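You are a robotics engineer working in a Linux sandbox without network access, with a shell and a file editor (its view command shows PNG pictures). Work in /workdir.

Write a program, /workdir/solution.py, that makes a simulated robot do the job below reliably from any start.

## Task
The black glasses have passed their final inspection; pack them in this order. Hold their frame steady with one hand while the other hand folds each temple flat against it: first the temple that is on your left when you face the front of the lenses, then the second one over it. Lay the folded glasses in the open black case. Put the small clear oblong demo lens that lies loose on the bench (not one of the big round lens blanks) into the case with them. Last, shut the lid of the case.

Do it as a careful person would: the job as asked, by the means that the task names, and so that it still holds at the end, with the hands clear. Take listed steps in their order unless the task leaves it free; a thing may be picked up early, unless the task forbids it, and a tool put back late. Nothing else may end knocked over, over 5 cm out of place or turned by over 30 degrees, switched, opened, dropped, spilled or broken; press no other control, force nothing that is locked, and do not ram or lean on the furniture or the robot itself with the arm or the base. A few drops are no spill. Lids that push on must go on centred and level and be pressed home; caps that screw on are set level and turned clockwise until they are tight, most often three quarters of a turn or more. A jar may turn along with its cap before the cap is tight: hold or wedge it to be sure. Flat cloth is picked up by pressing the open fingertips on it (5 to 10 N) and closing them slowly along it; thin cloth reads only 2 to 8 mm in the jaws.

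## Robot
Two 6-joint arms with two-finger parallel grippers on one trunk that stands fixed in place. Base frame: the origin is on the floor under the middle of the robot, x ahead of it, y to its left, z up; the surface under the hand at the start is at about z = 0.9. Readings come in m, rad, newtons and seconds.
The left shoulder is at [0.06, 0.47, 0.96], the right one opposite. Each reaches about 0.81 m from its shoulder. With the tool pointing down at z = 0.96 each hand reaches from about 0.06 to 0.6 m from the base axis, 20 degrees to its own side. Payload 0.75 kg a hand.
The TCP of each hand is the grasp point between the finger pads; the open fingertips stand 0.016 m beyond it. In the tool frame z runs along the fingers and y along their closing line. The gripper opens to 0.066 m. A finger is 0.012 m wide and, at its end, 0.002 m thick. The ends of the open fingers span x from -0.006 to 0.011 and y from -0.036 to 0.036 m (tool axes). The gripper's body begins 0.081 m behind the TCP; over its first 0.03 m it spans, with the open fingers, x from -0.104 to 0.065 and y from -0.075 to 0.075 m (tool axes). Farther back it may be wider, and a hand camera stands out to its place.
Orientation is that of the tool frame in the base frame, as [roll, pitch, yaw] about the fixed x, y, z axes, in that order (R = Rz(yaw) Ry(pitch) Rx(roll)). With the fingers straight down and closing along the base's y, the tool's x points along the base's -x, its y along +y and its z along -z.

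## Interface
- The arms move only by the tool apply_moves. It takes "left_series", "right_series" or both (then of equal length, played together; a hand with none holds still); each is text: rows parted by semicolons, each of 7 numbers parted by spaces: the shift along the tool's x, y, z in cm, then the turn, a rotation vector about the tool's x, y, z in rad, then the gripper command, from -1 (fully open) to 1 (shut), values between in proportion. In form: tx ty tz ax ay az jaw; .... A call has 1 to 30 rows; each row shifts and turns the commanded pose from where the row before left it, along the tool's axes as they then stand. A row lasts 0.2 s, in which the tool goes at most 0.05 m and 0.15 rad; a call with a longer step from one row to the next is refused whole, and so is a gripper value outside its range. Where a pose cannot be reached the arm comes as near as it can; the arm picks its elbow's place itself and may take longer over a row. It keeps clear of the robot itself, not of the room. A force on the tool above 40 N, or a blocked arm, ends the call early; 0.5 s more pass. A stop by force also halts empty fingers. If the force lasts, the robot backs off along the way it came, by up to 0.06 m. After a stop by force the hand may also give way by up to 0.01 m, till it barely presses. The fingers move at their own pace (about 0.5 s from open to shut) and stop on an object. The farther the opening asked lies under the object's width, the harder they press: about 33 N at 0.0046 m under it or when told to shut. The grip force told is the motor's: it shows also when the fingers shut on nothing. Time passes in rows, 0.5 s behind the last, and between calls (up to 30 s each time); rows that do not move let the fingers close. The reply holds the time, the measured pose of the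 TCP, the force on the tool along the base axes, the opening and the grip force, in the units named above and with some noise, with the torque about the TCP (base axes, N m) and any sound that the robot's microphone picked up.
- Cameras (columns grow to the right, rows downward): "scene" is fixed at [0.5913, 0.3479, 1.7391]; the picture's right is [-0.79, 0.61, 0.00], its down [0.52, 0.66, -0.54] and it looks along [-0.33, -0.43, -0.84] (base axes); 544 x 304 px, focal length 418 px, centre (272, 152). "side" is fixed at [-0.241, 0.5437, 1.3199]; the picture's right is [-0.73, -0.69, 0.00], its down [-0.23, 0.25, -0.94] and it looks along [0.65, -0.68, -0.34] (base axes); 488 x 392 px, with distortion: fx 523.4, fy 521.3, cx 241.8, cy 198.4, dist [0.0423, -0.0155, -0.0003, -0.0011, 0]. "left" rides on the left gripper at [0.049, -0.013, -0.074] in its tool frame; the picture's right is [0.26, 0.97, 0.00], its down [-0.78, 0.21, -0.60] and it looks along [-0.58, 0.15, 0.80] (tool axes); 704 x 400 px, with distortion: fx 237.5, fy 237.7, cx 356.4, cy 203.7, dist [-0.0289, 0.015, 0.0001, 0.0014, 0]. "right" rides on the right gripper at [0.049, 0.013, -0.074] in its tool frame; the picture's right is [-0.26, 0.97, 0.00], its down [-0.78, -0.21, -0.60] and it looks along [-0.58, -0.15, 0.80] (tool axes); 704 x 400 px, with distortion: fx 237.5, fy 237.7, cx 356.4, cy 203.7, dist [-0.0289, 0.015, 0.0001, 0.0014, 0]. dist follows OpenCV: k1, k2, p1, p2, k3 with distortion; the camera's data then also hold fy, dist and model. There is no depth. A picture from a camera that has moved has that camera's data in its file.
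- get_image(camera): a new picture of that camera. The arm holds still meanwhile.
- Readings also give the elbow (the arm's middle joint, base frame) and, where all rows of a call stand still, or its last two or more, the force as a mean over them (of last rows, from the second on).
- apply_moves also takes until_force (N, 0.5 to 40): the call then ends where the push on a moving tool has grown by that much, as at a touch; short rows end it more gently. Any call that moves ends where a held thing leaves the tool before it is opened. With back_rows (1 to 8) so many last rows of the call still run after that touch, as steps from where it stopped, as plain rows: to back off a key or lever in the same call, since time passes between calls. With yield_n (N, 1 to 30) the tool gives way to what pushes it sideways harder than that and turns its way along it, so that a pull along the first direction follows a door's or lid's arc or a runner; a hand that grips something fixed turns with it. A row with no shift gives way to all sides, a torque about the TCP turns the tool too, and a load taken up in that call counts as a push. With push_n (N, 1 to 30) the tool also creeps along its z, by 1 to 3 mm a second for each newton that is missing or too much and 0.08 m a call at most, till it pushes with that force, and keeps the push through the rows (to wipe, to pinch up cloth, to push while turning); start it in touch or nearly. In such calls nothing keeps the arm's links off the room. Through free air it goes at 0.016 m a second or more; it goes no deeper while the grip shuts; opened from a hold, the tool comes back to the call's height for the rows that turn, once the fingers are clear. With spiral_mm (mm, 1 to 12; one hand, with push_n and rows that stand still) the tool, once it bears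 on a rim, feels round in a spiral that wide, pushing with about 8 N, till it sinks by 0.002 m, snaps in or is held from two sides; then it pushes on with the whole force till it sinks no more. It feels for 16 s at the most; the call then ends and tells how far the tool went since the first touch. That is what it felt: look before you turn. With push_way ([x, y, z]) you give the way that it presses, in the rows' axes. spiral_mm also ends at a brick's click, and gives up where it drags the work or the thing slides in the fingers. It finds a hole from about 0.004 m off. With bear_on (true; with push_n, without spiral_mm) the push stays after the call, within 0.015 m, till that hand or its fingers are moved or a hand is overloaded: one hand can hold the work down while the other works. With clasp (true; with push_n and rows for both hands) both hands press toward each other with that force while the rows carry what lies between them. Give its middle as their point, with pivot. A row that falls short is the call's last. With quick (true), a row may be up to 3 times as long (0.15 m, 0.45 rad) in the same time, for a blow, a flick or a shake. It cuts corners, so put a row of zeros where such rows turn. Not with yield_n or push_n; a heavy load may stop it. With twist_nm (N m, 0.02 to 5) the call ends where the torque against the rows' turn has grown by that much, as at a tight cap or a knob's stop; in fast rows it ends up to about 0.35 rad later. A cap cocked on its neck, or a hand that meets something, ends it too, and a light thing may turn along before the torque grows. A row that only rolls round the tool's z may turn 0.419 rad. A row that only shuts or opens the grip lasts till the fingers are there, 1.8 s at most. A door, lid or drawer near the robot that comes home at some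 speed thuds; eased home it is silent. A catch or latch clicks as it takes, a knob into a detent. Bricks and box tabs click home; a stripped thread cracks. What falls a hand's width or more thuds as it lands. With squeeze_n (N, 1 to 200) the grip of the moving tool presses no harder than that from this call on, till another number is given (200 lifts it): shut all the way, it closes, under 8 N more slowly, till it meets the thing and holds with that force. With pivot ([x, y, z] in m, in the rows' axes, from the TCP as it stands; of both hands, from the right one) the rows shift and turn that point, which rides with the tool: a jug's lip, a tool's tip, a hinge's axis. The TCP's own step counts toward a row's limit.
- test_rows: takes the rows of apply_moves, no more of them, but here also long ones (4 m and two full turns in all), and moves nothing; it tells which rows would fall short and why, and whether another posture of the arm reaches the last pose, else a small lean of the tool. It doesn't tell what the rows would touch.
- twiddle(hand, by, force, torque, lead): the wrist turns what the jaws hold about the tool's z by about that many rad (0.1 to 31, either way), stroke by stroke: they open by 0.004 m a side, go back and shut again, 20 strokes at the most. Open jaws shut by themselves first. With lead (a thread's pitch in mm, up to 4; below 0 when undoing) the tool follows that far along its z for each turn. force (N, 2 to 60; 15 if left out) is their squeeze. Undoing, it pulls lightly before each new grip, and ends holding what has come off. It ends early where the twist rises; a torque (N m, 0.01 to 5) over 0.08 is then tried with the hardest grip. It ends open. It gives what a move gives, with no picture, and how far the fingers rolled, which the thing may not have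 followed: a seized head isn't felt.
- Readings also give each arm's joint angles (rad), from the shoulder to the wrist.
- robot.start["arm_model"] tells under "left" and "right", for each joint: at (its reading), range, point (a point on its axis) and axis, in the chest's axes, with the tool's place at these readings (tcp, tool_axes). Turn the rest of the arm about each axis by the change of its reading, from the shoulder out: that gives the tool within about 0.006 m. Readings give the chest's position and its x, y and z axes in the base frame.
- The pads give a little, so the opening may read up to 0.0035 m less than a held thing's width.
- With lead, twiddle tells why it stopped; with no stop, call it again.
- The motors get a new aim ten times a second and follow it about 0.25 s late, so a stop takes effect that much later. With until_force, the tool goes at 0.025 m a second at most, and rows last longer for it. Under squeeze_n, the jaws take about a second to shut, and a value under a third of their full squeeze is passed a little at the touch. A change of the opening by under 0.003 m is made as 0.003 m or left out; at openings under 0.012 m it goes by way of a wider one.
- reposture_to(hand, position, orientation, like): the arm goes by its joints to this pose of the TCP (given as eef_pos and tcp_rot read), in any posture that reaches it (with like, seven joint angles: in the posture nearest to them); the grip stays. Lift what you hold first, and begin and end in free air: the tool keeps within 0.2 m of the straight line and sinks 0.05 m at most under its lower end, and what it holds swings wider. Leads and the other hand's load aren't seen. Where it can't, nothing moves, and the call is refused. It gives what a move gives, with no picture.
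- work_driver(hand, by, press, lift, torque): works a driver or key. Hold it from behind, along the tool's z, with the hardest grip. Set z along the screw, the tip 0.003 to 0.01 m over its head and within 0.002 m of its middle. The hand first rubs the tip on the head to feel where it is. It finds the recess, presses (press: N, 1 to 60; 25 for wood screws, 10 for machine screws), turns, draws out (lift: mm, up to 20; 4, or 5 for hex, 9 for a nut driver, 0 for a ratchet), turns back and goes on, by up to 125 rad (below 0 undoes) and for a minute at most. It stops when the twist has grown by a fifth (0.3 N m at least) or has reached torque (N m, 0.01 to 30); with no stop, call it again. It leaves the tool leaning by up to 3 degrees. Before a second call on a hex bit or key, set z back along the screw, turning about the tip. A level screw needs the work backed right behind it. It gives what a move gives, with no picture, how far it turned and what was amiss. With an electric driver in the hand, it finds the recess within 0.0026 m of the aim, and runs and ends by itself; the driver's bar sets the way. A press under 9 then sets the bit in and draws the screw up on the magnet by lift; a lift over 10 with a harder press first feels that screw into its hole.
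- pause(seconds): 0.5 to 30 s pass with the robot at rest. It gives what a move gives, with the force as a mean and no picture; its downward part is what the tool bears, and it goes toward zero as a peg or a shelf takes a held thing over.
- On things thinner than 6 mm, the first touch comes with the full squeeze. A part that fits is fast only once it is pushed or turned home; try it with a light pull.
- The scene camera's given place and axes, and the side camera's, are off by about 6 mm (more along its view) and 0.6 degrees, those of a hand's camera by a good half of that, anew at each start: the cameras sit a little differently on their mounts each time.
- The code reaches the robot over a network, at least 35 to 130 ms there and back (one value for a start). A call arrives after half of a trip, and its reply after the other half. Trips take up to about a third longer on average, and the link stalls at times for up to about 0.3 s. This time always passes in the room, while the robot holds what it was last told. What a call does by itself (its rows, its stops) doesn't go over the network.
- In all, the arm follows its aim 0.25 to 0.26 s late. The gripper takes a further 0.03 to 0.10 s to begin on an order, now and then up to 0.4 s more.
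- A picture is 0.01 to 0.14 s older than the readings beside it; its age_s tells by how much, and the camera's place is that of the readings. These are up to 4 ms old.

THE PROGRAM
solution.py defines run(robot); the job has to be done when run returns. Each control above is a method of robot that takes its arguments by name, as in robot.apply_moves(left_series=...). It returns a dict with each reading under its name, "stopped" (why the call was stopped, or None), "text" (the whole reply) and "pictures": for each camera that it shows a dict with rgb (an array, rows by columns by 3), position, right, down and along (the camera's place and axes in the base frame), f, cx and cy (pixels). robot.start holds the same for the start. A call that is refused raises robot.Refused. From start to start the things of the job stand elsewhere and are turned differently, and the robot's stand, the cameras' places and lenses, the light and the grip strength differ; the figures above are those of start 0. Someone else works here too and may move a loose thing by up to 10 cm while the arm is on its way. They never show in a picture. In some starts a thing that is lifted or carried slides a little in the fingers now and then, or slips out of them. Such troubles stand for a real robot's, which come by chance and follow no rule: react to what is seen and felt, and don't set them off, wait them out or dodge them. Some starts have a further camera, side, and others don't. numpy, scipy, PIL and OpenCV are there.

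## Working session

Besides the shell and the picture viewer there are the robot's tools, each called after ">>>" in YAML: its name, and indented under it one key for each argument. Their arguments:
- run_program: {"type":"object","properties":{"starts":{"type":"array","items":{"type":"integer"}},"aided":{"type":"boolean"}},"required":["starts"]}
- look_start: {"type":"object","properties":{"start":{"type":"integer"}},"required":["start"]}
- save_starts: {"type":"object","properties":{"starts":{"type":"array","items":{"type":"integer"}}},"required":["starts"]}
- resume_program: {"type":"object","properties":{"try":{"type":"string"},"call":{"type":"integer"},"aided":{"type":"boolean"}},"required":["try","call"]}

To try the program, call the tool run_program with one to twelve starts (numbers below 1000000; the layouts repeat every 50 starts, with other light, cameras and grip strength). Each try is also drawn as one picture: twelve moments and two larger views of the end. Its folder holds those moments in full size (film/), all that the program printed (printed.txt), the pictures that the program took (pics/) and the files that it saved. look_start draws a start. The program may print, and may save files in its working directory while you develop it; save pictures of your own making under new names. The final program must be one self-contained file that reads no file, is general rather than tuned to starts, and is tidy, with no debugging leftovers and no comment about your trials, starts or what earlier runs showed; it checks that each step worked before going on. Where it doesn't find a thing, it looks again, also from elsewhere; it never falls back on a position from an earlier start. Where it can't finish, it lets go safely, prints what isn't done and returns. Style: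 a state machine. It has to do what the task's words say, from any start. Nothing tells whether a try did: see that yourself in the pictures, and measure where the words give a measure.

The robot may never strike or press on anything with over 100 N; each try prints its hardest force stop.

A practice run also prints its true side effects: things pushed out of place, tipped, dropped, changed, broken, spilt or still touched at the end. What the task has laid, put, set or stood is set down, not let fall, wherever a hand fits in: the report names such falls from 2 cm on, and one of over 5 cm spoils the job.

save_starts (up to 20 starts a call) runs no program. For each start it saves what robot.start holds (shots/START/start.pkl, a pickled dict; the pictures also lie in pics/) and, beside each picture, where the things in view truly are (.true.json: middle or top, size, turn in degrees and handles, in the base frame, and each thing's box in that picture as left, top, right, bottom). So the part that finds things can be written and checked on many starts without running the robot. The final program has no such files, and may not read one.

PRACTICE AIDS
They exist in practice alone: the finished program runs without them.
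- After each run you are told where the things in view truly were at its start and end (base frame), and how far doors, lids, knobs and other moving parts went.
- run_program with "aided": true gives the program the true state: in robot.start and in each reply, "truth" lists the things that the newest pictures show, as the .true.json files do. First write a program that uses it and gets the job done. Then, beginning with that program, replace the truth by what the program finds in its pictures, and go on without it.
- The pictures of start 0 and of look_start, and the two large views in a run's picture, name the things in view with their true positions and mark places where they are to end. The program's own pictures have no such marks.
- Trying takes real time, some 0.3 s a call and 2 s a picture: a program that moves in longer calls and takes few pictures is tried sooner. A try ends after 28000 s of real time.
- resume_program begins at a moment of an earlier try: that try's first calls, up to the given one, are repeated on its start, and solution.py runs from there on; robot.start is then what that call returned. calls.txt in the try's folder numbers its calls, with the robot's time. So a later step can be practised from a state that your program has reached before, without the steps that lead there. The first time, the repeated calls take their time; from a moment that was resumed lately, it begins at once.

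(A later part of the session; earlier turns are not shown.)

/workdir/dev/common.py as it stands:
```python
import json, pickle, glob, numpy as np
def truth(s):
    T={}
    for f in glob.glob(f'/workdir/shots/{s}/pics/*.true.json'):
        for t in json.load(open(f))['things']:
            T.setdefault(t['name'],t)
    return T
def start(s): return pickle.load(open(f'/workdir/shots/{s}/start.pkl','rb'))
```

```bash
cd /workdir/dev; cat parts/p7* parts/p8*
```

```text
# ---------------------------------------------------------------- what the hands do

# Where the left hand looks from at first, mirrored for the right one:
# x, y, z, yaw, pitch, roll and the fingers' opening.
SURVEY = [(0.26, 0.09, 1.10, 40, -20, -20, WIDEST), (0.27, 0.07, 1.08, 70, 0, -40, 0.0),
          (0.25, 0.30, 1.07, 40, -10, -40, WIDEST), (0.36, 0.25, 1.14, 50, -20, -40, WIDEST),
          (0.25, 0.30, 1.07, 0, -20, -10, 0.0), (0.32, 0.20, 1.05, -30, 10, 10, WIDEST),
          (0.37, 0.12, 1.10, -50, -10, -10, WIDEST), (0.28, 0.25, 1.09, -110, -10, 30, 0.0)]
MIRROR = np.diag([1.0, -1, 1, 1])


class Hands:
    """The robot's skills. Each checks its own outcome, and raises Setback where that is not right."""

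    def __init__(self, body):
        self.body = body
        self.plan = None
        self.tracked = False  # whether the latest look bore a thing's place out
        self.grips = {}    # by arm: its latest grip
        self.exits = {}    # by arm: the pose that leads away from what it is at
        self.missing = {}  # by kind: how a thing lay before it went from its place

    # ---- getting about

    def travel(self, arm, joints, opening=WIDEST):
        self.draw_back(arm)
        load = self.plan.held.get(arm)
        if load is None:
            arm.opening = opening
        path = self.plan.space(arm, max(arm.width, arm.opening), load=load).route(joints)
        self.body.follow({arm: path}, rest=2)

    def draw_back(self, arm):
        if arm in self.exits:
            self.body.glide(arm, [self.exits.pop(arm)], step=0.012)

    def park(self, arm):
        if np.abs(arm.joints - self.plan.home(arm)).max() > 0.05:
            self.travel(arm, self.plan.home(arm))

    # ---- seeing

    def survey(self):
        """Look the bench over with both hands, calibrate, and find the things."""
        views = []
        for x, y, z, yaw, pitch, roll, opening in SURVEY:
            pose = frame(rx(rad(roll)) @ ry(rad(pitch)) @ rz(rad(yaw)) @ DOWN, [x, y, z])
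            paths = {}
            for arm, goal in zip(self.body.arms, (pose, MIRROR @ pose @ MIRROR)):
                arm.opening = opening
                paths[arm] = arm.swing(arm.joints, arm.solve(goal), 0.04, 0.13)
            self.body.follow(paths, rest=2)
            views += [self.body.look(arm) for arm in self.body.arms]
        if calibrate(self.body.arms, views) < 100:
            raise Setback("the pictures of the bench do not agree")
        self.plan = Planner(self.body, Room(views))
        for kind in (Case, Glasses, Lens):
            thing = search(kind(np.eye(4), kind.AS_FOUND).shapes(), views, (0.42, 0.0), (0.26, 0.5), 20)
            if thing.seen:
                self.plan.note(thing)
            else:
                self.missing[kind] = thing
        self.plan.room.leave_out(self.plan.things.values())

    def look_round(self, arm, place, count):
        views = []
        for joints in self.plan.viewpoints(arm, place, count):
            self.travel(arm, joints)
            views.append(self.body.look(arm))
        return views

    def lose(self, thing, why):
        self.plan.things.pop(type(thing), None)
        self.plan.packed.discard(type(thing))
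        self.missing[type(thing)] = thing
        raise Setback(f"the {thing.NAME} {why}")

    def track(self, kind, views):
        """Fit a thing anew; the newest view has to show it where it was."""
        before = self.plan.things[kind]
        thing = before.fit(views, kind.RESTING)
        newest = thing.placed(thing.pose).judge(views[-1:])
        if not newest.seen:
            moved = search(before.shapes(), views[-1:], before.pose[:2, 3], 0.12)
            if moved.seen and moved.merit > newest.merit + 10 and moved.off(thing) > 0.01:
                self.lose(moved, "has been moved")
            if newest.probes > 40 and newest.support < 0.6 * kind.CONVINCING:
                self.lose(before, "is not where it was")
        self.tracked = thing.seen
        if thing.seen:
            self.plan.note(thing)
        return self.plan.things[kind]

    def inspect(self, arm, kind):
        views = self.look_round(arm, self.plan.things[kind].middle(), 2)
        if not views:
            raise Setback(f"there is no clear view of the {kind.NAME}")
        self.track(kind, views)
        return views

    def find(self, kind):
        """Look for a thing where it was last, and then all over the bench."""
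        last = self.missing[kind]
        grid = floor_plan(self.plan.room.edge + np.array([0.08, 0.22]), np.arange(-0.4, 0.41, 0.16), BENCH)
        places = sorted(grid.reshape(-1, 3), key=lambda place: norm(place - last.middle()))
        for place in [np.append(last.middle()[:2], BENCH)] + places:
            arm = self.body.left if place[1] > -0.02 else self.body.right
            if self.body.other(arm) not in self.plan.held:
                self.park(self.body.other(arm))
            views = self.look_round(arm, place, 3)
            thing = search(last.shapes(any_way=True), views, place[:2], 0.15) if views else last.placed(last.pose)
            if thing.seen:
                del self.missing[kind]
                self.plan.note(thing)
                if kind is not Case and Case in self.plan.things and self.plan.things[Case].holds(thing):
                    self.plan.packed.add(kind)
                return
        raise Setback(f"the {kind.NAME} is nowhere to be seen")

    def refit_load(self, arm, view):
        """Measure how the held thing sits in the fingers."""
        load = self.plan.held[arm]
        if arm.width < 0.4 * self.grips[arm].width:
            self.slipped(arm)
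        firm, slid = (load.fit([view.from_frame(view.tool)], spread, 20) for spread in (load.HELD, load.SLID))
        if slid.seen and slid.merit > 1.15 * firm.merit + 2:
            self.plan.held[arm] = slid

    def slipped(self, arm):
        thing = self.plan.in_hand(arm)
        del self.plan.held[arm]
        self.lose(thing, "slipped out of the fingers")

    # ---- taking up and setting down

    def close_in(self, arm, aim, measure, opening=WIDEST, drop=None):
        """Go to the last stop before the pose that aim() gives, measuring on the way."""
        self.travel(arm, arm.solve(self.plan.way_in(arm, aim(), drop)[0]), opening)
        views = [self.body.look(arm)]
        measure(views)
        for _ in range(3):
            stop = self.plan.way_in(arm, aim(), drop)[1]
            self.body.glide(arm, [stop], within=0.002)
            views.append(self.body.look(arm))
            measure(views)
            if apart(stop, self.plan.way_in(arm, aim(), drop)[1])[0] < 0.006:
                break
        self.exits[arm] = self.plan.way_in(arm, aim(), drop)[1]
        return aim()

    def grasp(self, arm, grip):
        self.body.jaws(arm, 0.0, grip.squeeze)
        if abs(arm.width - grip.width) > 0.0035:
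            found = arm.width
            self.body.jaws(arm, grip.opening)
            raise Setback(f"the fingers stopped at {found:.4f} m, not at {grip.width:.4f} m")

    def pick(self, arm, kind, grip):
        plan = self.plan
        self.park(self.body.other(arm))
        pose = self.close_in(arm, lambda: plan.things[kind].pose @ grip.pose,
                             lambda views: self.track(kind, views), grip.opening)
        if not self.tracked:
            self.lose(plan.things[kind], "cannot be made out from close by")
        if grip.press:
            self.body.glide(arm, [backed(pose, 0.008)], step=0.008, within=0.002)
            self.body.glide(arm, [shifted(pose, -grip.press * UP)], step=0.005, free=False)
        else:
            self.body.glide(arm, [pose], step=0.008, within=0.002)
        self.grasp(arm, grip)
        plan.held[arm] = plan.things.pop(kind).placed(inverse(grip.pose))
        self.grips[arm] = grip
        self.draw_back(arm)
        self.refit_load(arm, self.body.look(arm))

    def put(self, arm, place, measure, press, opening, drop=None):
        """Set the held thing down with the pose that place() gives."""
        plan = self.plan

        def measure_both(views):
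            self.refit_load(arm, views[-1])
            measure(views)

        pose = self.close_in(arm, lambda: place() @ inverse(plan.held[arm].pose), measure_both, drop=drop)
        self.body.glide(arm, [shifted(pose, 0.008 * UP)], step=0.008, within=0.002)
        self.body.glide(arm, [shifted(pose, -press * UP)], step=0.004, free=False)
        thing = plan.in_hand(arm)
        self.body.jaws(arm, opening)
        del plan.held[arm]
        plan.note(thing)
        self.draw_back(arm)

    def set_down(self, arm, spot):
        self.put(arm, lambda: spot.pose, lambda views: None, 0.002, self.grips[arm].opening)
        self.track(type(spot), [self.body.look(arm)])

    def stow(self, berth, drop):
        """Lay what the left hand holds in the case."""
        arm, plan = self.body.left, self.plan
        kind = type(plan.held[arm])
        self.put(arm, lambda: plan.things[Case].pose @ berth, lambda views: self.track(Case, views),
                 0.0015, 0.018 if kind is Glasses else WIDEST, drop)
        plan.packed.add(kind)

    def check_packed(self):
        """See that the things in the case lie in it."""
        plan = self.plan
        views = self.inspect(self.body.left, Case)
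        for kind in list(plan.packed):
            thing = plan.things[kind].settle(views, kind.PACKED)
            if thing.seen:
                plan.note(thing)
            if not (thing.seen and plan.things[Case].holds(thing)):
                self.lose(thing, "does not lie in the case")

    # ---- folding

    def temple_angle(self, temple):
        """Measure a temple's angle with the camera of the hand that holds the glasses."""
        holder = self.body.left
        view = self.body.look(holder)
        load, view = self.plan.held[holder], view.from_frame(view.tool)
        angle = load.swung(temple, 0).fit([view], load.HELD, 20).temple_shown(view, temple)
        self.plan.held[holder] = load.swung(temple, angle)
        return angle

    def fold(self, temple):
        """Sweep a temple round with the right hand's shut fingers until it is seen to lie flat."""
        body, plan = self.body, self.plan
        holder, arm = body.left, body.right
        self.refit_load(holder, body.look(holder))
        start = self.temple_angle(temple) - rad(15)
        slant = plan.slant(plan.in_hand(holder), temple, holder.joints, -0.006)[0]
        if slant is None:
            raise Setback("the right hand cannot reach the temple")
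        offset = np.eye(4)  # from the left arm's reckoning to the right one's

        def push(angle):
            return offset @ plan.in_hand(holder).pose @ temple_push(temple, angle, slant)

        self.travel(arm, arm.solve(backed(push(start), 0.05)), 0.0)
        seen = plan.in_hand(holder).fit([body.look(arm)], [0.005] * 3 + [0.02] * 3 + [0.02] * 2, 20)
        if seen.seen:
            offset = seen.pose @ inverse(plan.in_hand(holder).pose)
        self.exits[arm] = backed(push(start), 0.05)
        body.glide(arm, [push(start)], within=0.002)
        aim, reached = FOLDED[temple] - rad(10), 0.0
        for _ in range(5):
            self.exits[arm] = shifted(push(aim), 0.04 * plan.in_hand(holder).pose[:3, 1])
            body.glide(arm, [push(angle) for angle in np.linspace(start, aim, int((aim - start) / 0.1) + 2)[1:]],
                       free=False)
            before, reached = reached, self.temple_angle(temple) or aim  # the fingers may hide it
            short = FOLDED[temple] - reached
            if not rad(0.7) < short < rad(30) or reached - before < 0.4 * (aim - start):
                break
            start, aim = aim, aim + max(short, rad(3))
        self.draw_back(arm)
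        self.temple_angle(temple)
        if not plan.held[holder].folded(temple):
            raise Setback("the temple does not lie flat")

    # ---- the lid

    def measure_lid(self):
        """Measure the lid's angle, and the case's place with it."""
        case = self.plan.things[Case]
        views = self.look_round(self.body.left, case.pose[:3, 3] + 0.02 * UP, 3)
        seen = best(case.bent([angle]).fit(views, Case.PUSHED, 20) for angle in np.linspace(0, Case.OPEN, 15))
        if not seen.seen:
            self.lose(case, "is not where it was")
        shut = seen.angles[0] < rad(12 if self.body.clicked else 3)
        self.plan.note(seen.bent([0.0]) if shut else seen)

    def raise_lid(self):
        """Turn the lid upright by its end wall: a push on it as it lies back would only shove the case."""
        arm, plan = self.body.left, self.plan
        grip, goal = plan.lid_grip()

        def pose(angle=None):
            case = plan.things[Case]
            return lid_frame(case, case.angles[0] if angle is None else angle) @ grip.pose

        self.close_in(arm, pose, lambda views: self.track(Case, views), grip.opening)
        self.body.glide(arm, [pose()], step=0.008, within=0.002)
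        self.grasp(arm, grip)
        try:
            self.body.glide(arm, [pose(angle) for angle in np.linspace(plan.things[Case].angles[0], goal, 8)[1:]],
                            step=0.006, free=False)
        finally:
            self.exits[arm] = arm.in_reach(backed(arm.pose, 0.035))
            self.body.jaws(arm, 0.02)
        plan.note(plan.things[Case].bent([goal + rad(4)]))
        self.draw_back(arm)

    def shut_lid(self):
        """Push the upright lid over until it falls shut."""
        arm, plan = self.body.left, self.plan
        axes = plan.lid_axes()
        self.body.clicked = False
        self.close_in(arm, lambda: plan.lid_sweep(plan.things[Case], axes)[2],
                      lambda views: self.track(Case, views), 0.0, 0.04)
        way = plan.lid_sweep(plan.things[Case], axes)
        self.body.glide(arm, [way[2]], step=0.01, within=0.002)
        try:
            self.body.glide(arm, way[3:], step=0.008, free=False)
        finally:
            self.exits[arm] = arm.in_reach(shifted(arm.pose, 0.04 * UP))
        self.draw_back(arm)


# ---------------------------------------------------------------- the job

class State(enum.Enum):
    SURVEY = enum.auto()
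    TAKE_GLASSES = enum.auto()
    FOLD_FIRST = enum.auto()
    FOLD_SECOND = enum.auto()
    STOW_GLASSES = enum.auto()
    TAKE_LENS = enum.auto()
    STOW_LENS = enum.auto()
    RAISE_LID = enum.auto()
    SHUT_LID = enum.auto()
    RELAY = enum.auto()
    RECOVER = enum.auto()
    FINISH = enum.auto()
    DONE = enum.auto()


class Job:
    """The state machine. Each state is a method that does its step and returns the next state."""

    VISITS = {State.SURVEY: 2, State.RELAY: 12, State.RECOVER: 30}  # allowed; 8 for any other state

    def __init__(self, robot):
        self.robot = robot
        self.body = Body(robot)
        self.hands = Hands(self.body)
        self.errand = None  # arm, grip and spot for a thing that has to lie elsewhere first

    @property
    def plan(self):
        return self.hands.plan

    def run(self):
        state, visits = State.SURVEY, collections.Counter()
        while state is not State.DONE:
            visits[state] += 1
            if visits[state] > self.VISITS.get(state, 8):
                state = State.FINISH
            try:
                state = getattr(self, state.name.lower())()
            except (Setback, self.robot.Refused) as trouble:
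                print(f"{state.name}: {trouble}")
                state = State.RECOVER

    def next_step(self):
        """The state that follows from how things stand."""
        plan = self.plan
        load = plan.held.get(self.body.left)
        if self.errand and self.errand[0] in plan.held:
            return State.RELAY
        if type(load) is Glasses:
            if not load.folded(LEFT_TEMPLE):
                return State.FOLD_FIRST
            return State.STOW_GLASSES if load.folded(RIGHT_TEMPLE) else State.FOLD_SECOND
        if Glasses not in plan.packed:
            return State.TAKE_GLASSES
        if Lens not in plan.packed:
            return State.TAKE_LENS if load is None else State.STOW_LENS
        lid = plan.things[Case].angles[0]
        return State.RAISE_LID if lid > rad(121) else State.SHUT_LID if lid > 0 else State.FINISH

    def survey(self):
        self.hands.survey()
        return State.RECOVER if self.hands.missing else State.TAKE_GLASSES

    def take(self, kind):
        """Take a thing with the left hand, unless it is better moved first."""
        plan = self.plan
        grips = plan.packing_grips(kind)
        if not grips:
            raise Setback(f"no grip on the {kind.NAME} leads into the case")
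        rated, slack = plan.direct_grip(plan.things[kind], grips)
        self.errand = plan.relay(plan.things[kind], grips, max(slack + 0.002, 0)) if slack < 0.004 else None
        if self.errand:
            return State.RELAY
        if rated is None:
            raise Setback(f"neither hand can get at the {kind.NAME}")
        self.hands.pick(self.body.left, kind, rated[0])
        return self.next_step()

    def take_glasses(self):
        return self.take(Glasses)

    def take_lens(self):
        return self.take(Lens)

    def relay(self):
        arm, grip, spot = self.errand
        if arm not in self.plan.held:
            self.hands.pick(arm, type(spot), grip)
        self.hands.set_down(arm, spot)
        self.errand = None
        return self.next_step()

    def fold(self, temple):
        holder = self.body.left
        load = self.plan.held[holder]
        if self.plan.slant(self.plan.in_hand(holder), temple, holder.joints)[1] <= 0:
            station = self.plan.station(load)[0]
            if station is None:
                raise Setback("there is no room to fold the glasses")
            self.hands.park(self.body.right)
            self.hands.travel(holder, holder.solve(station @ inverse(load.pose)))
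        self.hands.fold(temple)
        return self.next_step()

    def fold_first(self):
        return self.fold(LEFT_TEMPLE)

    def fold_second(self):
        return self.fold(RIGHT_TEMPLE)

    def stow(self):
        """Lay the left hand's load in the case, or down again if the grip no longer suits the case."""
        arm = self.body.left
        self.hands.park(self.body.right)
        self.hands.refit_load(arm, self.hands.inspect(arm, Case)[-1])
        berth = self.plan.stowage(self.plan.held[arm], -0.004)[0]
        if berth is None:
            self.errand = arm, None, self.plan.free_spot(arm)
            return State.RELAY
        self.hands.stow(*berth)
        self.hands.check_packed()
        return self.next_step()

    stow_glasses = stow_lens = stow

    def raise_lid(self):
        self.hands.raise_lid()
        self.hands.measure_lid()
        return self.next_step()

    def shut_lid(self):
        self.hands.shut_lid()
        self.hands.measure_lid()
        return self.next_step()

    def recover(self):
        """Get the hands clear, find what has gone from its place, and go on from there."""
        hands = self.hands
        if self.plan is None:
            return State.SURVEY
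        for arm in self.body.arms[::-1]:
            hands.draw_back(arm)
        for arm in list(self.plan.held):
            hands.refit_load(arm, self.body.look(arm))
        for kind in list(hands.missing):
            hands.find(kind)
        return self.next_step()

    def finish(self):
        """Let go of what is still held, take the hands away, and say what is left undone."""
        undone = self.undone()
        for arm in self.body.arms[::-1] if self.plan else ():
            try:
                if arm in self.plan.held:
                    self.hands.set_down(arm, self.plan.free_spot(arm))
                self.hands.park(arm)
            except (Setback, self.robot.Refused) as trouble:
                print(f"FINISH: {trouble}")
        print("Not done: " + ", ".join(undone) + "." if undone else "The glasses and the lens are packed.")
        return State.DONE

    def undone(self):
        packed = self.plan.packed if self.plan else ()
        case = self.plan.things.get(Case) if self.plan else None
        steps = {"folding and packing the glasses": Glasses in packed, "packing the demo lens": Lens in packed,
                 "shutting the lid": case is not None and case.angles[0] <= 0}
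        return [step for step, done in steps.items() if not done]


def run(robot):
    Job(robot).run()
```

```bash
cd /workdir/dev; cat spy.py mk.sh tr.sh lib.py ed.py
```

```text
# ======== dev harness
import pickle as _pk, traceback as _tb, time as _time, builtins as _bi
np.set_printoptions(precision=4,suppress=True,linewidth=200)
NAMES=('glasses','left temple','right temple','demo lens','glasses case','black case lid')
class Spy:
    def __init__(s,robot):
        s._r=robot;s.start=robot.start;s.Refused=robot.Refused;s.n=0;s.truth={};s.log=[];s.t=0;s._see(robot.start)
    def _see(s,r):
        for t in r.get('truth',[]): s.truth[t['name']]=t
        s.t=r.get('time_s',s.t);s.last=r
    def __getattr__(s,name):
        f=getattr(s._r,name)
        def call(**k):
            r=f(**k);s.n+=1;s._see(r)
            if 'heard' in r.get('text','') : D(r['text'][r['text'].find('heard'):][:80].split('\n')[0])
            if r.get('stopped'): D('STOPPED',r['stopped'])
            s.log.append((s.n,name,k,{a:b for a,b in r.items() if a not in('pictures','truth')},{n:t for n,t in s.truth.items() if n in NAMES}))
            return r
        return call
SPY=None;VIEWS=[];TRACE=[];EXTRA={};FITS=[]
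def D(*a): TRACE.append('%4d %4.0f '%(SPY.n,SPY.t)+' '.join(map(str,a)))
def print(*a): D('PRINT',*a);_bi.print(*a)
def tell(t):
    return '%s %s rot %s ang %s sup %.2f/%d'%(type(t).__name__,(t.pose[:3,3]*1e3).round(1),np.degrees(Rotation.from_matrix(t.pose[:3,:3]).as_euler('xyz')).round(1),np.degrees(t.angles).round(1),t.support,t.probes)
def tru():
    T=SPY.truth;o=[]
    for n in NAMES:
        if n in T: o.append('%s %s'%(n[0],T[n]['now']) if 'temple' in n or 'lid' in n else '%s %s y%s t%s'%(n[-4:],(np.array(T[n]['centre'])*1e3).round().astype(int),T[n]['yaw'],T[n]['tilt']))
    return ' '.join(o)
_vi=View.__init__
def _vinit(s,picture,arm,other):
    _vi(s,picture,arm,other)
    if SPY: s.n=SPY.n;VIEWS.append(dict(n=SPY.n,side=arm.side,read=arm.read,width=arm.width,oread=other.read,owidth=other.width,pic={k:v for k,v in picture.items() if k!='rgb'},truth=SPY.log[-1][4] if SPY.log else {}))
View.__init__=_vinit
def _after(cls,name,fn):
    f=getattr(cls,name)
    def g(*a,**k):
        r=f(*a,**k);fn(r,*a,**k);return r
    setattr(cls,name,g)
def _keep(tag,t,views): FITS.append((SPY.n,tag,type(t).__name__,t.pose,t.angles,[v.n for v in views],t.support,t.probes))
def _track(r,s,kind,views): D('  track',tell(r),'newest %.2f/%d'%(lambda t:(t.support,t.probes))(r.placed(r.pose).judge(views[-1:])));_keep('track',r,views)
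_after(Hands,'track',_track)
def _load(r,s,arm,v):
    t=s.plan.held[arm];t=t.placed(t.pose).judge([v.from_frame(v.tool)]);_keep('load',t,[v]);T=SPY.truth.get(t.NAME)
    D('  load',tell(t),'w %.4f'%arm.width,'' if not T else 'err %s tilt %s/%.0f'%(((s.plan.in_hand(arm).pose[:3,3]-T['centre'])*1e3).round(),T['tilt'],np.degrees(np.arccos(s.plan.in_hand(arm).pose[2,2]))))
_after(Hands,'refit_load',_load)
_after(Hands,'temple_angle',lambda r,s,t:D('  temple',tell(s.plan.held[s.body.left]),'|',tru()))
_after(Hands,'measure_lid',lambda r,s:D('  lid',tell(s.plan.things[Case])))
_after(Hands,'survey',lambda r,s:[D('  found',tell(t)) for t in list(s.plan.things.values())+list(s.missing.values())]+[D('  edge',s.plan.room.edge)])
_after(Hands,'find',lambda r,s,k:D('  found',tell(s.plan.things[k])))
_after(Hands,'check_packed',lambda r,s:[D('  packed',tell(s.plan.things[k].placed(inverse(s.plan.things[Case].pose)@s.plan.things[k].pose)),'%.2f'%s.plan.things[k].support) for k in s.plan.packed])
_after(Hands,'grasp',lambda r,s,arm,g:D('  grasp',arm.side,'%.4f'%arm.width))
_lose=Hands.lose
def _l(s,t,why): D('  lose',tell(t),why);_lose(s,t,why)
Hands.lose=_l
def _snap(job):
    h=job.hands;r,job.robot,job.body.robot=job.robot,None,None
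    try: _pk.dump(_Dump(job),open('state_%d.pkl'%SPY.n,'wb'))
    finally: job.robot=job.body.robot=r
class _P(_pk.Pickler):
    def reducer_override(s,o):
        if isinstance(o,type) and globals().get(o.__name__) is o: return str,('@'+o.__name__,)
        return NotImplemented
def _Dump(job):
    h=job.hands;p=h.plan;side=lambda a:a.side;th=lambda t:(type(t).__name__,t.pose,t.angles)
    d=dict(arms=[dict(a.__dict__) for a in job.body.arms],truth=SPY.truth,n=SPY.n)
    if p: d.update(room={k:v for k,v in p.room.__dict__.items() if k in('height','edge')},things=[th(t) for t in p.things.values()],held={a.side:th(t) for a,t in p.held.items()},packed=[k.__name__ for k in p.packed],
        grips={a.side:tuple(g) for a,g in h.grips.items()},exits={a.side:e for a,e in h.exits.items()},missing=[th(t) for t in h.missing.values()],errand=job.errand and (job.errand[0].side,job.errand[1] and tuple(job.errand[1]),th(job.errand[2])))
    return d
def restore(d,robot):
    job=Job.__new__(Job);job.robot=robot;b=job.body=Body.__new__(Body);b.robot=robot;b.clicked=False
    b.left,b.right=b.arms=Arm.__new__(Arm),Arm.__new__(Arm)
    for a,x in zip(b.arms,d['arms']): a.__dict__.update(x)
    A=dict(left=b.left,right=b.right);th=lambda t:globals()[t[0]](t[1],t[2]);h=job.hands=Hands(b)
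    room=Room.__new__(Room);room.plan=floor_plan(Room.XS,Room.YS,BENCH);room.__dict__.update(d['room']);room.leave_out([])
    p=h.plan=Planner(b,room);p.things={type(t):t for t in map(th,d['things'])};p.held={A[a]:th(t) for a,t in d['held'].items()};p.packed={globals()[k] for k in d['packed']}
    h.grips={A[a]:Grip(*g) for a,g in d['grips'].items()};h.exits={A[a]:e for a,e in d['exits'].items()};h.missing={type(t):t for t in map(th,d['missing'])}
    e=d['errand'];job.errand=e and (A[e[0]],e[1] and Grip(*e[1]),th(e[2]))
    return job
for _s in State:
    if _s is not State.DONE:
        def _w(name=_s.name,f=getattr(Job,_s.name.lower())):
            def g(job):
                if SPY: D(name,'cpu %.0f'%_time.process_time(),'|',tru());_snap(job)
                return f(job)
            return g
        setattr(Job,_s.name.lower(),_w())
RESUME=None
def run(robot):
    global SPY
    SPY=Spy(robot);t=_time.time()
    try:
        if RESUME:
            d=_pk.load(open('/workdir/runs/%s/state_%d.pkl'%RESUME,'rb'));job=restore(d,SPY);SPY.n=d['n'];SPY.truth.update(d['truth']);Job.survey=lambda j:State.RECOVER
        else: job=Job(SPY)
        job.run()
    except Exception: D(_tb.format_exc());raise
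    finally:
        st={k:v for k,v in robot.start.items() if k!='pictures'};st['pictures']={c:{k:v for k,v in p.items() if k!='rgb'} for c,p in robot.start.get('pictures',{}).items()}
        _pk.dump(dict(start=st,views=VIEWS,log=SPY.log,extra=EXTRA,fits=FITS),open('log.pkl','wb'))
        D('END real %.0f s, cpu %.0f s'%(_time.time()-t,_time.process_time()),'|',tru());open('trace.txt','w').write('\n'.join(TRACE)+'\n')
#!/bin/bash
# mk.sh [run call] : traced build;  mk.sh final : the clean program
cd /workdir/dev
if [ "$1" = final ]; then cat parts/p* > ../solution.py; else cat parts/p* spy.py > ../solution.py; [ -n "$2" ] && echo "RESUME=('$1',$2)" >> ../solution.py; fi
python3 -m py_compile ../solution.py
#!/bin/bash
# tr.sh run from to [width]
awk -v a=${2:-0} -v b=${3:-9999} '$1>=a && $1<=b' /workdir/runs/$1/trace.txt | sed -E 's/ +/ /g; s/\[ /[/g; s/ \]/]/g; s/\.0 / /g; s/\. / /g; s/ang \[\] //' | cut -c1-${4:-170}
import glob,pickle,os,sys
_src=''.join(open(f).read() for f in sorted(glob.glob('/workdir/dev/parts/p*.py')))
exec(compile(_src,'parts','exec'),globals())
from common import truth,start
from sheet import sheet
np.set_printoptions(precision=4,suppress=True,linewidth=200)
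deg=np.degrees
def objT(t): return frame(rz(rad(t['yaw'])),t['centre'])
class Fake:
    def __init__(s,st): s.start=st
def load(run,cal=True):
    L=pickle.load(open(f'/workdir/runs/{run}/log.pkl','rb'));b=Body(Fake(L['start']));V=[]
    F={h:iter([f for f in sorted(glob.glob(f'/workdir/runs/{run}/pics/*_{h}.png'),key=lambda f:int(os.path.basename(f).split('_')[0])) if '/000_' not in f]) for h in('left','right')}
    for v in L['views']:
        a=b.left if v['side']=='left' else b.right;o=b.other(a)
        a.read,a.width,o.read,o.width=v['read'],v['width'],v['oread'],v['owidth']
        im=cv2.imread(next(F[v['side']]))[...,::-1]
        w=View(dict(v['pic'],rgb=im),a,o);w.n=v['n'];w.truth=v['truth'];V.append(w)
    if cal:
        calibrate(b.arms,V[:16])
        for v in V:v.place()
    return L,b,V
def old_views(s):
    V,x=pickle.load(open(f'/workdir/dev/V{s}.pkl','rb'));st=start(s);out=[]
    for v in V:
        h=v['h'] if isinstance(v['h'],str) else ('left','right')[v['h']]
        p=st['pictures'][h];w=View.__new__(View);w.rgb=np.ascontiguousarray(v['rgb']);w.focal=np.array([p['f'],p['fy']]);w.centre=np.array([p['cx'],p['cy']]);w.bend=np.array(p['dist'],float)
        w.pose=v['M'];w.hidden=v['mask']>0;w.layers={};w.arm=h;out.append(w)
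    return out
def overlay(thing,v,scale=2,pad=25,color=True):
    P=thing.points();px=v.project(P);idx,n,half=thing.edges(v,px);ok=v.sees(P[idx]);im=cv2.resize(v.rgb,None,fx=scale,fy=scale,interpolation=cv2.INTER_CUBIC)
    if ok.sum()<3: return None
    hit=thing.feel(v,np.arange(-4,4.1,.5))[2][:,5:-5].max(1);q=(px[idx]+n*half[:,None])[ok]
    for p,h in zip(q,hit): cv2.circle(im,fixed((p+.5)*scale-.5).tolist(),10,(0,255,0) if h>.5 else (0,120,255),-1,shift=3)
    lo=np.maximum(q.min(0)-pad,0)*scale;hi=(q.max(0)+pad)*scale
    return im[int(lo[1]):int(hi[1]),int(lo[0]):int(hi[0])]
def gallery(ims,cols=4,size=(400,280),labels=None,name='/workdir/dev/m.png'):
    out=[]
    for i in ims:
        if i is None or i.size==0: i=np.zeros((10,10,3),np.uint8)
        f=min(size[0]/i.shape[1],size[1]/i.shape[0]);i=cv2.resize(i,None,fx=f,fy=f,interpolation=cv2.INTER_AREA if f<1 else cv2.INTER_LINEAR)[:size[1],:size[0]]
        out.append(np.pad(i,((0,size[1]-i.shape[0]),(0,size[0]-i.shape[1]),(0,0))))
    sheet(out,cols,name=name,labels=labels)
def show(t,T=None):
    T=np.eye(4) if T is None else T
    return '%s rot %s ang %s sup %.2f n %d'%(((t.pose[:3,3]-T[:3,3])*1e3).round(1),deg(turn_of(t.pose[:3,:3]@T[:3,:3].T)).round(1),deg(t.angles).round(1),t.support,t.probes)
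def runviews(run,cal):
    """views of a resumed run, calibrated by another run"""
    _,b,_=load(cal);Lg=pickle.load(open(f'/workdir/runs/{run}/log.pkl','rb'));V=[]
    F={h:iter([f for f in sorted(glob.glob(f'/workdir/runs/{run}/pics/*_{h}.png'),key=lambda f:int(os.path.basename(f).split('_')[0])) if '/000_' not in f][-sum(v['side']==h for v in Lg['views']):]) for h in('left','right')}
    for v in Lg['views']:
        a=b.left if v['side']=='left' else b.right;o=b.other(a)
        a.read,a.width,o.read,o.width=v['read'],v['width'],v['oread'],v['owidth']
        w=View(dict(v['pic'],rgb=cv2.imread(next(F[v['side']]))[...,::-1]),a,o);w.n=v['n'];w.truth=v['truth'];V.append(w)
    return Lg,b,V
def full(thing,v,scale=1.0):
    """whole picture with the model drawn on it"""
    im=cv2.resize(v.rgb,None,fx=scale,fy=scale,interpolation=cv2.INTER_CUBIC).copy();P=thing.points();px=v.project(P);idx,n,half=thing.edges(v,px);ok=v.sees(P[idx])
    for p in px[v.depth(P)>.02]: cv2.circle(im,fixed((p+.5)*scale-.5).tolist(),6,(255,0,255),-1,shift=3)
    if ok.sum():
        hit=thing.feel(v,np.arange(-4,4.1,.5))[2][:,5:-5].max(1)
        for p,h in zip((px[idx]+n*half[:,None])[ok],hit): cv2.circle(im,fixed((p+.5)*scale-.5).tolist(),12,(0,255,0) if h>.5 else (0,120,255),-1,shift=3)
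    return im
def fits(L,V,n,tag=None):
    f=[f for f in L['fits'] if f[0]==n and tag in(None,f[1])][-1];t=globals()[f[2]](f[3],f[4]);W=[v for v in V if v.n in f[5]]
    return t,[v.from_frame(v.tool) for v in W] if f[1]=='load' else W
def sub(f,a,b,c=1):
    import glob
    if not f.endswith('.py'): f=glob.glob('/workdir/dev/parts/%s*'%f)[0]
    s=open(f).read();assert s.count(a)>=1,(f,a);open(f,'w').write(s.replace(a,b,c))
def cut(f,a,z,b):
    """replace from a up to (not including) z"""
    import glob
    f=glob.glob('/workdir/dev/parts/%s*'%f)[0];s=open(f).read();i=s.index(a);j=s.index(z,i+1) if z else len(s);open(f,'w').write(s[:i]+b+s[j:])
```

View /workdir/start0/pics/000_scene.png

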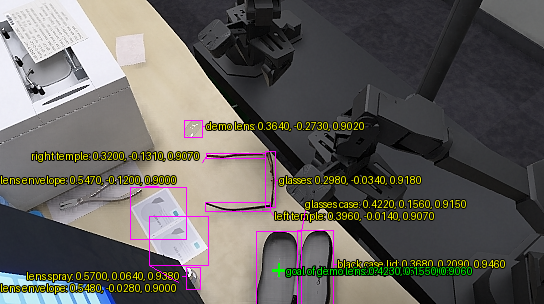

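```bash
cd /workdir/dev; ./tr.sh 017_start3 0 9999 150 | tail -60; ls ../runs/017_start3 | head -40; nproc; free -g
```

```text
 105 171 TAKE_LENS cpu 19 | sses [364 157 921] y46 t0 l 88.9 r 85.1 lens [354 -310 902] y-144 t0 case [356 169 915] y47 t0 b 138.0
 105 171 RELAY cpu 20 | sses [364 157 921] y46 t0 l 88.9 r 85.1 lens [354 -310 902] y-144 t0 case [356 169 915] y47 t0 b 138.0
 108 179 track Lens [362.4 -306.6 902.7] rot [0.6 -0.3 36.6] sup 0.87/80 newest 0.87/80
 110 181 track Lens [362.6 -306.6 902.1] rot [0.7 -0.5 36.5] sup 0.89/160 newest 0.87/80
 114 186 grasp right 0.0311
 116 188 load Lens [3 0 14.1] rot [180 0 180.] sup 0.52/54 w 0.0311 err [10 4 -0.] tilt 1/1
 117 190 STOPPED stopped in row 8 (right hand): the held thing left the tool; the commanded pose is now the measured one
 117 190 PRINT RELAY: a move was cut short: stopped in row 8 (right hand): the held thing left the tool; the commanded pose is now the measured one
 117 190 RECOVER cpu 20 | sses [364 157 921] y46 t0 l 88.9 r 85.1 lens [389 -133 902] y-149 t0 case [356 169 915] y47 t0 b 138.0
 118 190 lose Lens [386.3 -86.9 979.7] rot [0.2 -1.7 38.8] sup 0.00/0 slipped out of the fingers
 118 190 PRINT RECOVER: the demo lens slipped out of the fingers
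 118 190 RECOVER cpu 20 | sses [364 157 921] y46 t0 l 88.9 r 85.1 lens [389 -133 902] y-149 t0 case [356 169 915] y47 t0 b 138.0
 124 196 found Lens [395.6 -128.6 903.6] rot [0.1 -0 30.7] sup 0.79/240
 124 196 TAKE_LENS cpu 20 | sses [364 157 921] y46 t0 l 88.9 r 85.1 lens [389 -133 902] y-149 t0 case [356 169 915] y47 t0 b 138.0
 127 203 track Lens [396.1 -127.6 902.9] rot [0.1 -0 30.5] sup 0.71/80 newest 0.71/80
 131 207 track Lens [396.6 -127.9 902.4] rot [0.4 -0.2 30.8] sup 0.80/160 newest 0.83/80
 133 210 STOPPED stopped in row 2 (left hand): the force on the tool passed its limit at 40 N (the readings are from after the stop); the commanded po
 133 210 PRINT TAKE_LENS: a move was cut short: stopped in row 2 (left hand): the force on the tool passed its limit at 40 N (the readings are from af
 133 210 RECOVER cpu 20 | sses [364 157 921] y46 t0 l 88.9 r 85.1 lens [389 -133 902] y-149 t0 case [356 169 915] y47 t0 b 138.0
 134 211 TAKE_LENS cpu 20 | sses [364 157 921] y46 t0 l 88.9 r 85.1 lens [389 -133 902] y-149 t0 case [356 169 915] y47 t0 b 138.0
 136 212 track Lens [396.5 -127.9 902.8] rot [0.3 -0.2 30.6] sup 0.70/80 newest 0.70/80
 142 218 track Lens [396.6 -127.8 903.2] rot [0.7 -0.3 30.9] sup 0.79/160 newest 0.82/80
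 145 221 STOPPED stopped in row 1 (left hand): the force on the tool passed its limit at 40 N (the readings are from after the stop); the commanded po
 145 221 PRINT TAKE_LENS: a move was cut short: stopped in row 1 (left hand): the force on the tool passed its limit at 40 N (the readings are from af
 145 221 RECOVER cpu 20 | sses [364 157 921] y46 t0 l 88.9 r 85.1 lens [389 -133 902] y-149 t0 case [356 169 915] y47 t0 b 138.0
 146 222 TAKE_LENS cpu 20 | sses [364 157 921] y46 t0 l 88.9 r 85.1 lens [389 -133 902] y-149 t0 case [356 169 915] y47 t0 b 138.0
 148 223 track Lens [396.2 -127.7 902.8] rot [0.4 -0.2 30.9] sup 0.73/80 newest 0.73/80
 150 225 track Lens [396.8 -128 902.2] rot [0.5 -0.3 31.2] sup 0.80/160 newest 0.82/80
 154 230 grasp left 0.0510
 156 232 load Lens [3.2 -0 16.7] rot [-150 0 90.] sup 0.51/60 w 0.0510 err [9 4 0.] tilt 0/1
 156 232 STOW_LENS cpu 20 | sses [364 157 921] y46 t0 l 88.9 r 85.1 lens [383 -119 928] y-149 t0 case [356 169 915] y47 t0 b 138.0
 160 236 track Case [361.3 171.7 915.1] rot [-0 0.3 47.4] ang [138.6] sup 0.65/321 newest 0.58/181
 160 236 load Lens [3.2 -0 16.7] rot [-150 0 90.] sup 0.18/60 w 0.0510 err [5 2 1.] tilt 31/32
 162 238 load Lens [5.6 -0.2 14.9] rot [-149.3 -0.6 90.] sup 0.76/60 w 0.0510 err [3 4 2.] tilt 20/21
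 162 238 track Case [361.1 172.1 915.] rot [0.2 0.1 47.4] ang [138.4] sup 0.60/140 newest 0.60/140
 165 241 load Lens [5.6 -0.2 14.9] rot [-149.3 -0.6 90.] sup 0.69/60 w 0.0510 err [4 4 1.] tilt 19/20
 165 241 track Case [360.8 172.3 915.6] rot [0.8 -0.3 47.5] ang [139.4] sup 0.60/251 newest 0.56/111
 174 251 track Case [361 171.8 914.9] rot [0.2 0.1 47.2] ang [138.8] sup 0.60/316 newest 0.60/171
 174 251 packed Glasses [-2.6 -13.2 5.5] rot [0.7 -1 0.1] ang [88.7 85.3] sup 0.00/0 0.77
 174 251 packed Lens [-0.8 2.5 -6.9] rot [33.7 2.3 -4.2] sup 0.00/0 0.44
 174 251 RAISE_LID cpu 21 | sses [364 157 921] y46 t0 l 88.9 r 85.1 lens [347 176 911] y-132 t21 case [356 169 915] y47 t0 b 138.0
 176 253 track Case [359.8 173 916.7] rot [0.3 -0.3 47.4] ang [138.] sup 0.59/96 newest 0.59/96
 180 256 track Case [360.3 172.2 915.7] rot [-0.1 -0 47.2] ang [138.2] sup 0.58/166 newest 0.57/69
 184 263 grasp left 0.0042
 193 278 lid Case [363.8 173.7 915.5] rot [-0 -0 48.9] ang [107.7] sup 0.66/404
 193 278 SHUT_LID cpu 21 | sses [367 159 921] y48 t0 l 89 r 85.1 lens [347 180 910] y-129 t18 case [358 171 915] y49 t0 b 106.2
 195 282 track Case [362.3 173.9 914.4] rot [0.2 0.1 48.6] ang [108.1] sup 0.47/94 newest 0.47/94
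 197 284 track Case [361.6 174 915.3] rot [-0.1 0.2 48.5] ang [107.3] sup 0.56/155 newest 0.72/61
 206 297 lose Case [361.6 174 915.3] rot [-0.1 0.2 48.5] ang [107.3] sup 0.56/155 is not where it was
 206 297 PRINT SHUT_LID: the case is not where it was
 206 297 RECOVER cpu 22 | sses [422 107 921] y47 t0 l 89 r 85.1 lens [402 127 910] y-131 t18 case [416 116 915] y48 t0 b 96.1
 224 315 found Case [419.4 119 915.4] rot [-0.4 -0.2 48.5] ang [96.9] sup 0.72/329
 224 315 SHUT_LID cpu 26 | sses [422 107 921] y47 t0 l 89 r 85.1 lens [402 127 910] y-131 t18 case [416 116 915] y48 t0 b 96.1
 226 319 track Case [420.7 120.1 913.7] rot [-0.3 -0.3 48.8] ang [96.1] sup 0.68/61 newest 0.68/61
 230 322 track Case [421.1 120.4 913.2] rot [-0.3 -0.4 48.7] ang [96.2] sup 0.74/111 newest 0.73/48
 234 331 heard: click
 241 337 lid Case [420.1 119.9 913.3] rot [-0.3 -0.4 48.8] ang [0.] sup 0.00/0
 241 337 FINISH cpu 26 | sses [423 106 921] y47 t0 l 89 r 85.1 lens [402 126 910] y-131 t18 case [416 116 915] y49 t0 b 0.2
 242 340 PRINT The glasses and the lens are packed.
 242 340 END real 417 s, cpu 26 s | sses [423 106 921] y47 t0 l 89 r 85.1 lens [402 126 910] y-131 t18 case [416 116 915] y49 t0 b 0.2
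calls.txt
film
film.png
log.pkl
pics
printed.txt
solution.py
state_0.pkl
state_105.pkl
state_117.pkl
state_118.pkl
state_124.pkl
state_133.pkl
state_134.pkl
state_145.pkl
state_146.pkl
state_156.pkl
state_174.pkl
state_193.pkl
state_206.pkl
state_224.pkl
state_24.pkl
state_241.pkl
state_43.pkl
state_56.pkl
state_72.pkl
state_86.pkl
trace.txt
2
               total        used        free      shared  buff/cache   available
Mem:               3           0           3           0           0           3
Swap:              0           0           0
```

View /workdir/runs/017_start3/film.png

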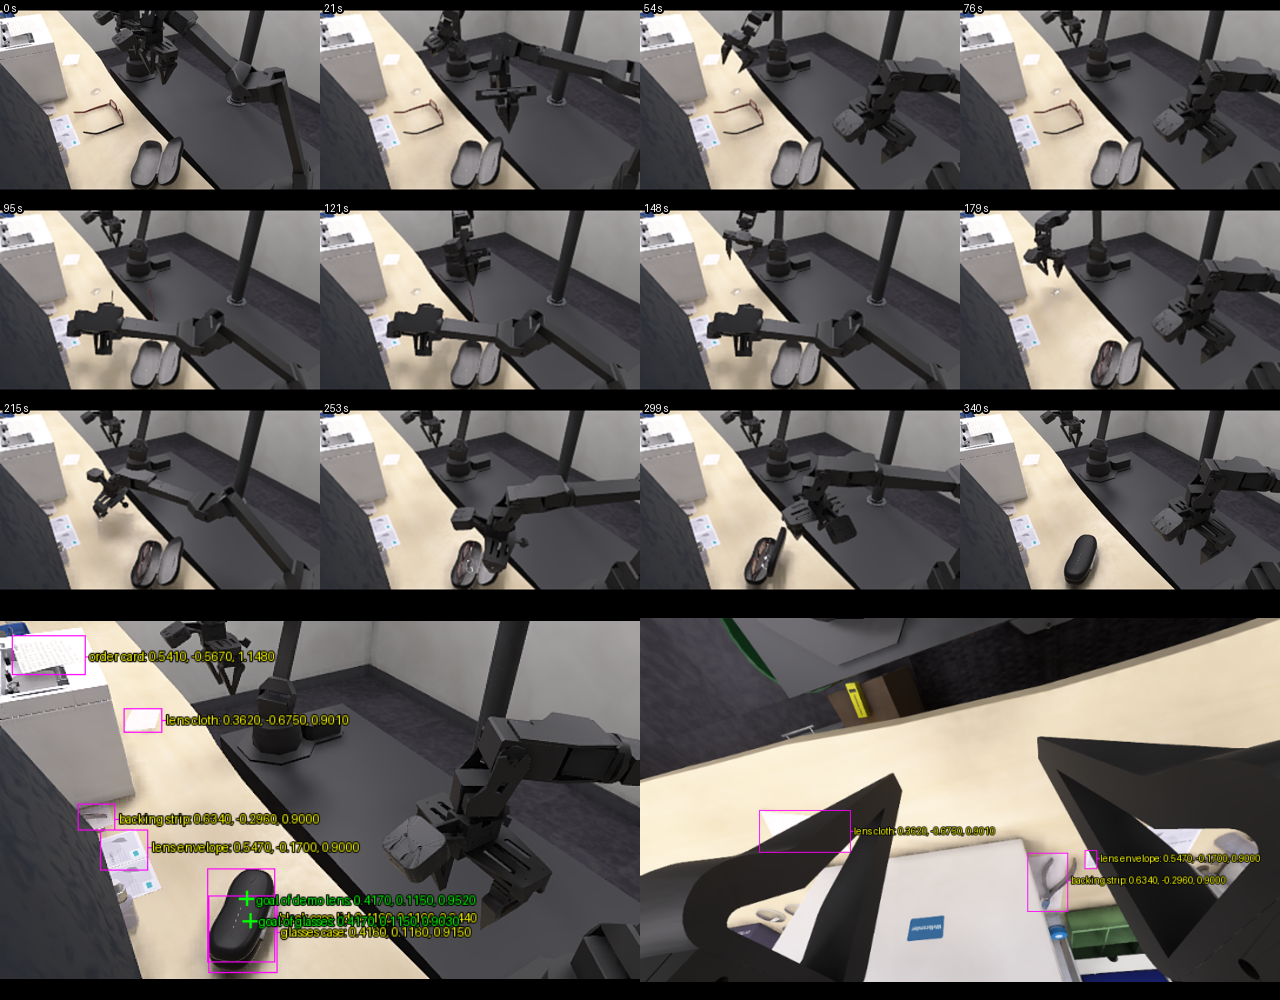

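```bash
cd /workdir/dev; cat t_plan.py; cat t_lidreach.py | head -40; cat common.py; cat ../shots/3/pics/*scene*.true.json 2>/dev/null | head -c 3000; ls ../shots | wc -l
```

```text
from lib import *
import time
def rooms(run):
    Lg,b,V=load(run);return b,V
def synth(s,base):
    """room of a start made by shifting a real map"""
    r=copy.copy(base);d=SHIFT[s];r.height=ndimage.shift(base.height,(round(d[0]/.01),round(d[1]/.01)),order=0,mode='nearest');r.edge=base.edge+d[0];return r
def things(s):
    T=truth(s);C=objT(T['glasses case']);C[2,3]=.915
    return {Glasses:Glasses(objT(T['glasses']),[0,0]),Case:Case(C,[rad(138)]),Lens:Lens(objT(T['demo lens']))}
def shift(s):
    T,T0=truth(s),truth(0)
    for n in('lens spray','precision screwdriver','rinse bottle','spray button'):
        if n in T: return np.subtract(T[n]['centre'],T0[n]['centre'])[:2]
    E=[t for f in glob.glob(f'/workdir/shots/{s}/pics/*.true.json') for t in __import__('json').load(open(f))['things'] if t['name']=='lens envelope']
    if E:
        x=E[0]['centre'][0]-.547;y=min(t['centre'][1] for t in E)+.12;return np.array([round(x/.05)*.05,round(y/.05)*.05])
    return np.array([.1,0])
SHIFT={s:shift(s) for s in range(40)}
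def lean(g): return round(deg(np.arccos(-g.pose[2,2])))
if __name__=='__main__':
  if not os.path.exists('room0.pkl'):
    b,V=rooms('014_start0');r=Room(V[:16]);r.leave_out(things(0).values());r.shade=None;pickle.dump(r.__dict__,open('room0.pkl','wb'))
  base=Room.__new__(Room);base.__dict__.update(pickle.load(open('room0.pkl','rb')));base.height[(base.height<.13)&(base.plan[...,0]<.48)]=0
  for s in map(int,sys.argv[1:]) if sys.argv[1:] else range(40):
    b=Body(Fake(start(s)));r=synth(s,base);P=Planner(b,r);P.things=things(s);r.leave_out(P.things.values());out=[]
    for a in b.arms: a.read=P.home(a)
    for kind in(Glasses,Lens):
        t=time.time();G=P.packing_grips(kind);t1=time.time()-t;g,sl=P.direct_grip(P.things[kind],G);o='%d grips %.1fs'%(len(G),t1)
        try:
            if sl<.004:
                t=time.time();arm,grip,spot=P.relay(P.things[kind],G);s0=P.grip_slack(arm,P.things[kind],grip,0);g,sl=P.direct_grip(spot,G)
                o+=' relay %s%d %.0f (%.2f %.2f %.0f) %.1fs'%(arm.side[0],lean(grip),s0*1e3,*spot.pose[:2,3],deg(heading(spot.pose)),time.time()-t)
            load_=P.things[kind].placed(inverse(g[0].pose));o+=' lean %d sl %.0f'%(lean(g[0]),sl*1e3)
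            if kind is Glasses:
                S,_=P.station(load_);o+=' st %.2f %.2f %.2f %.0f'%(*S[:3,3],deg(heading(S)))
                P.things[kind]=Glasses(P.things[Case].pose@P.stowage(load_)[0][0],FOLDED)
        except Setback as e: o+=' !!'+str(e)[:20];P.things[Glasses]=Glasses(P.things[Case].pose@frame(origin=[0,-.011,.006]),FOLDED)
        out.append(o)
    try:
        g,a=P.lid_grip();o='lid %.0f'%deg(a);P.things[Case]=P.things[Case].bent([a+.07]);ax=P.lid_axes();o+=' push %.0f'%deg(np.arccos(-ax[2,2]))
    except Setback as e: o='!!'+str(e)
    print(s,SHIFT[s].round(2),' | '.join(out+[o]))
from lib import *
b=Body(Fake(start(0)));L=b.left
for s in range(40):
    T=truth(s);C=objT(T['glasses case']);C[2,3]=.915
    best=None
    def ok(lean,side):
        return max(min(leeway(L.solve(C@frame(ax,np.array([0,.038+y,.015+z])-ax@[0,0,TIP]))) for y,z in((.085,.025),(.06,.05),(.03,.065))) for ax in [rx(-rad(lean))@ry(rad(side))@rz(rad(yw))@DOWN for yw in(0,90,180,270)])>0
    out=[max([l for l in range(-40,50,5) if max(ok(l,sd),ok(l,-sd))],default=-99) for sd in(0,20,40)]
    p=carry(C,[0,.108,0]);print(s,'%.3f'%norm(p[:2]-L.shoulder[:2]),p.round(3)[:2],out,end=' | ' if s%2==0 else '\n')
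import json, pickle, glob, numpy as np
def truth(s):
    T={}
    for f in glob.glob(f'/workdir/shots/{s}/pics/*.true.json'):
        for t in json.load(open(f))['things']:
            T.setdefault(t['name'],t)
    return T
def start(s): return pickle.load(open(f'/workdir/shots/{s}/start.pkl','rb'))
{"time_s": 0.0, "things": [{"name": "glasses", "centre": [0.335, -0.118, 0.918], "size": [0.142, 0.016, 0.037], "yaw": -91.0, "tilt": 0, "foot_top_z": [0.9, 0.937], "box": [185, 151, 211, 194]}, {"name": "left temple", "centre": [0.407, -0.049, 0.907], "handles": [[0.416, -0.048, 0.904]], "moves": "turns", "axis": [0.0, 0.0, -1.0], "pivot": [0.342, -0.051, 0.905], "now": 0.0, "shut_open": [0.0, 89.0], "box": [141, 191, 209, 211]}, {"name": "right temple", "centre": [0.405, -0.189, 0.907], "handles": [[0.414, -0.19, 0.904]], "moves": "turns", "axis": [0.0, 0.0, 1.0], "pivot": [0.34, -0.185, 0.905], "now": 0.0, "shut_open": [0.0, 89.0], "box": [125, 157, 185, 175]}, {"name": "black glasses case", "top": [0.357, 0.168, 0.903], "size": [0.152, 0.058], "yaw": 47.0}, {"name": "demo lens", "centre": [0.354, -0.31, 0.902], "size": [0.052, 0.032, 0.005], "yaw": -144.0, "tilt": 0, "foot_top_z": [0.9, 0.905], "box": [154, 132, 171, 144]}, {"name": "glasses case", "centre": [0.356, 0.169, 0.915], "size": [0.172, 0.073, 0.03], "yaw": 47.0, "tilt": 0, "foot_top_z": [0.9, 0.93], "box": [222, 220, 278, 304]}, {"name": "black case lid", "centre": [0.3, 0.221, 0.946], "handles": [[0.287, 0.233, 0.974]], "moves": "turns", "axis": [-0.68, -0.73, 0.0], "pivot": [0.328, 0.195, 0.93], "now": 138.0, "shut_open": [0.0, 138.0], "box": [268, 214, 313, 299]}, {"name": "spray button", "centre": [0.57, 0.014, 0.982], "moves": "slides", "axis": [0.0, 0.0, -1.0], "now": -0.0, "shut_open": [0.0, 0.005], "box":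 [95, 219, 103, 231]}, {"name": "lens spray", "centre": [0.57, 0.014, 0.938], "size": [0.035, 0.035, 0.075], "yaw": -90.0, "tilt": 0, "foot_top_z": [0.9, 0.975], "box": [99, 223, 118, 263]}, {"name": "lens envelope", "centre": [0.548, -0.078, 0.9], "size": [0.091, 0.092, 0.0], "yaw": -92.0, "tilt": 0, "foot_top_z": [0.9, 0.9], "box": [92, 200, 137, 238]}, {"name": "lens envelope", "centre": [0.547, -0.17, 0.9], "size": [0.091, 0.092, 0.0], "yaw": -92.0, "tilt": 0, "foot_top_z": [0.9, 0.9], "box": [85, 177, 125, 211]}, {"name": "lid", "centre": [0.656, -0.05, 1.037], "size": [0.038, 0.038, 0.012], "yaw": -82.0, "tilt": 0, "foot_top_z": [1.031, 1.043]}, {"name": "precision screwdriver", "centre": [0.609, -0.028, 0.904], "size": [0.01, 0.01, 0.104], "yaw": -29.0, "tilt": 89, "foot_top_z": [0.897, 0.912]}]}40
```

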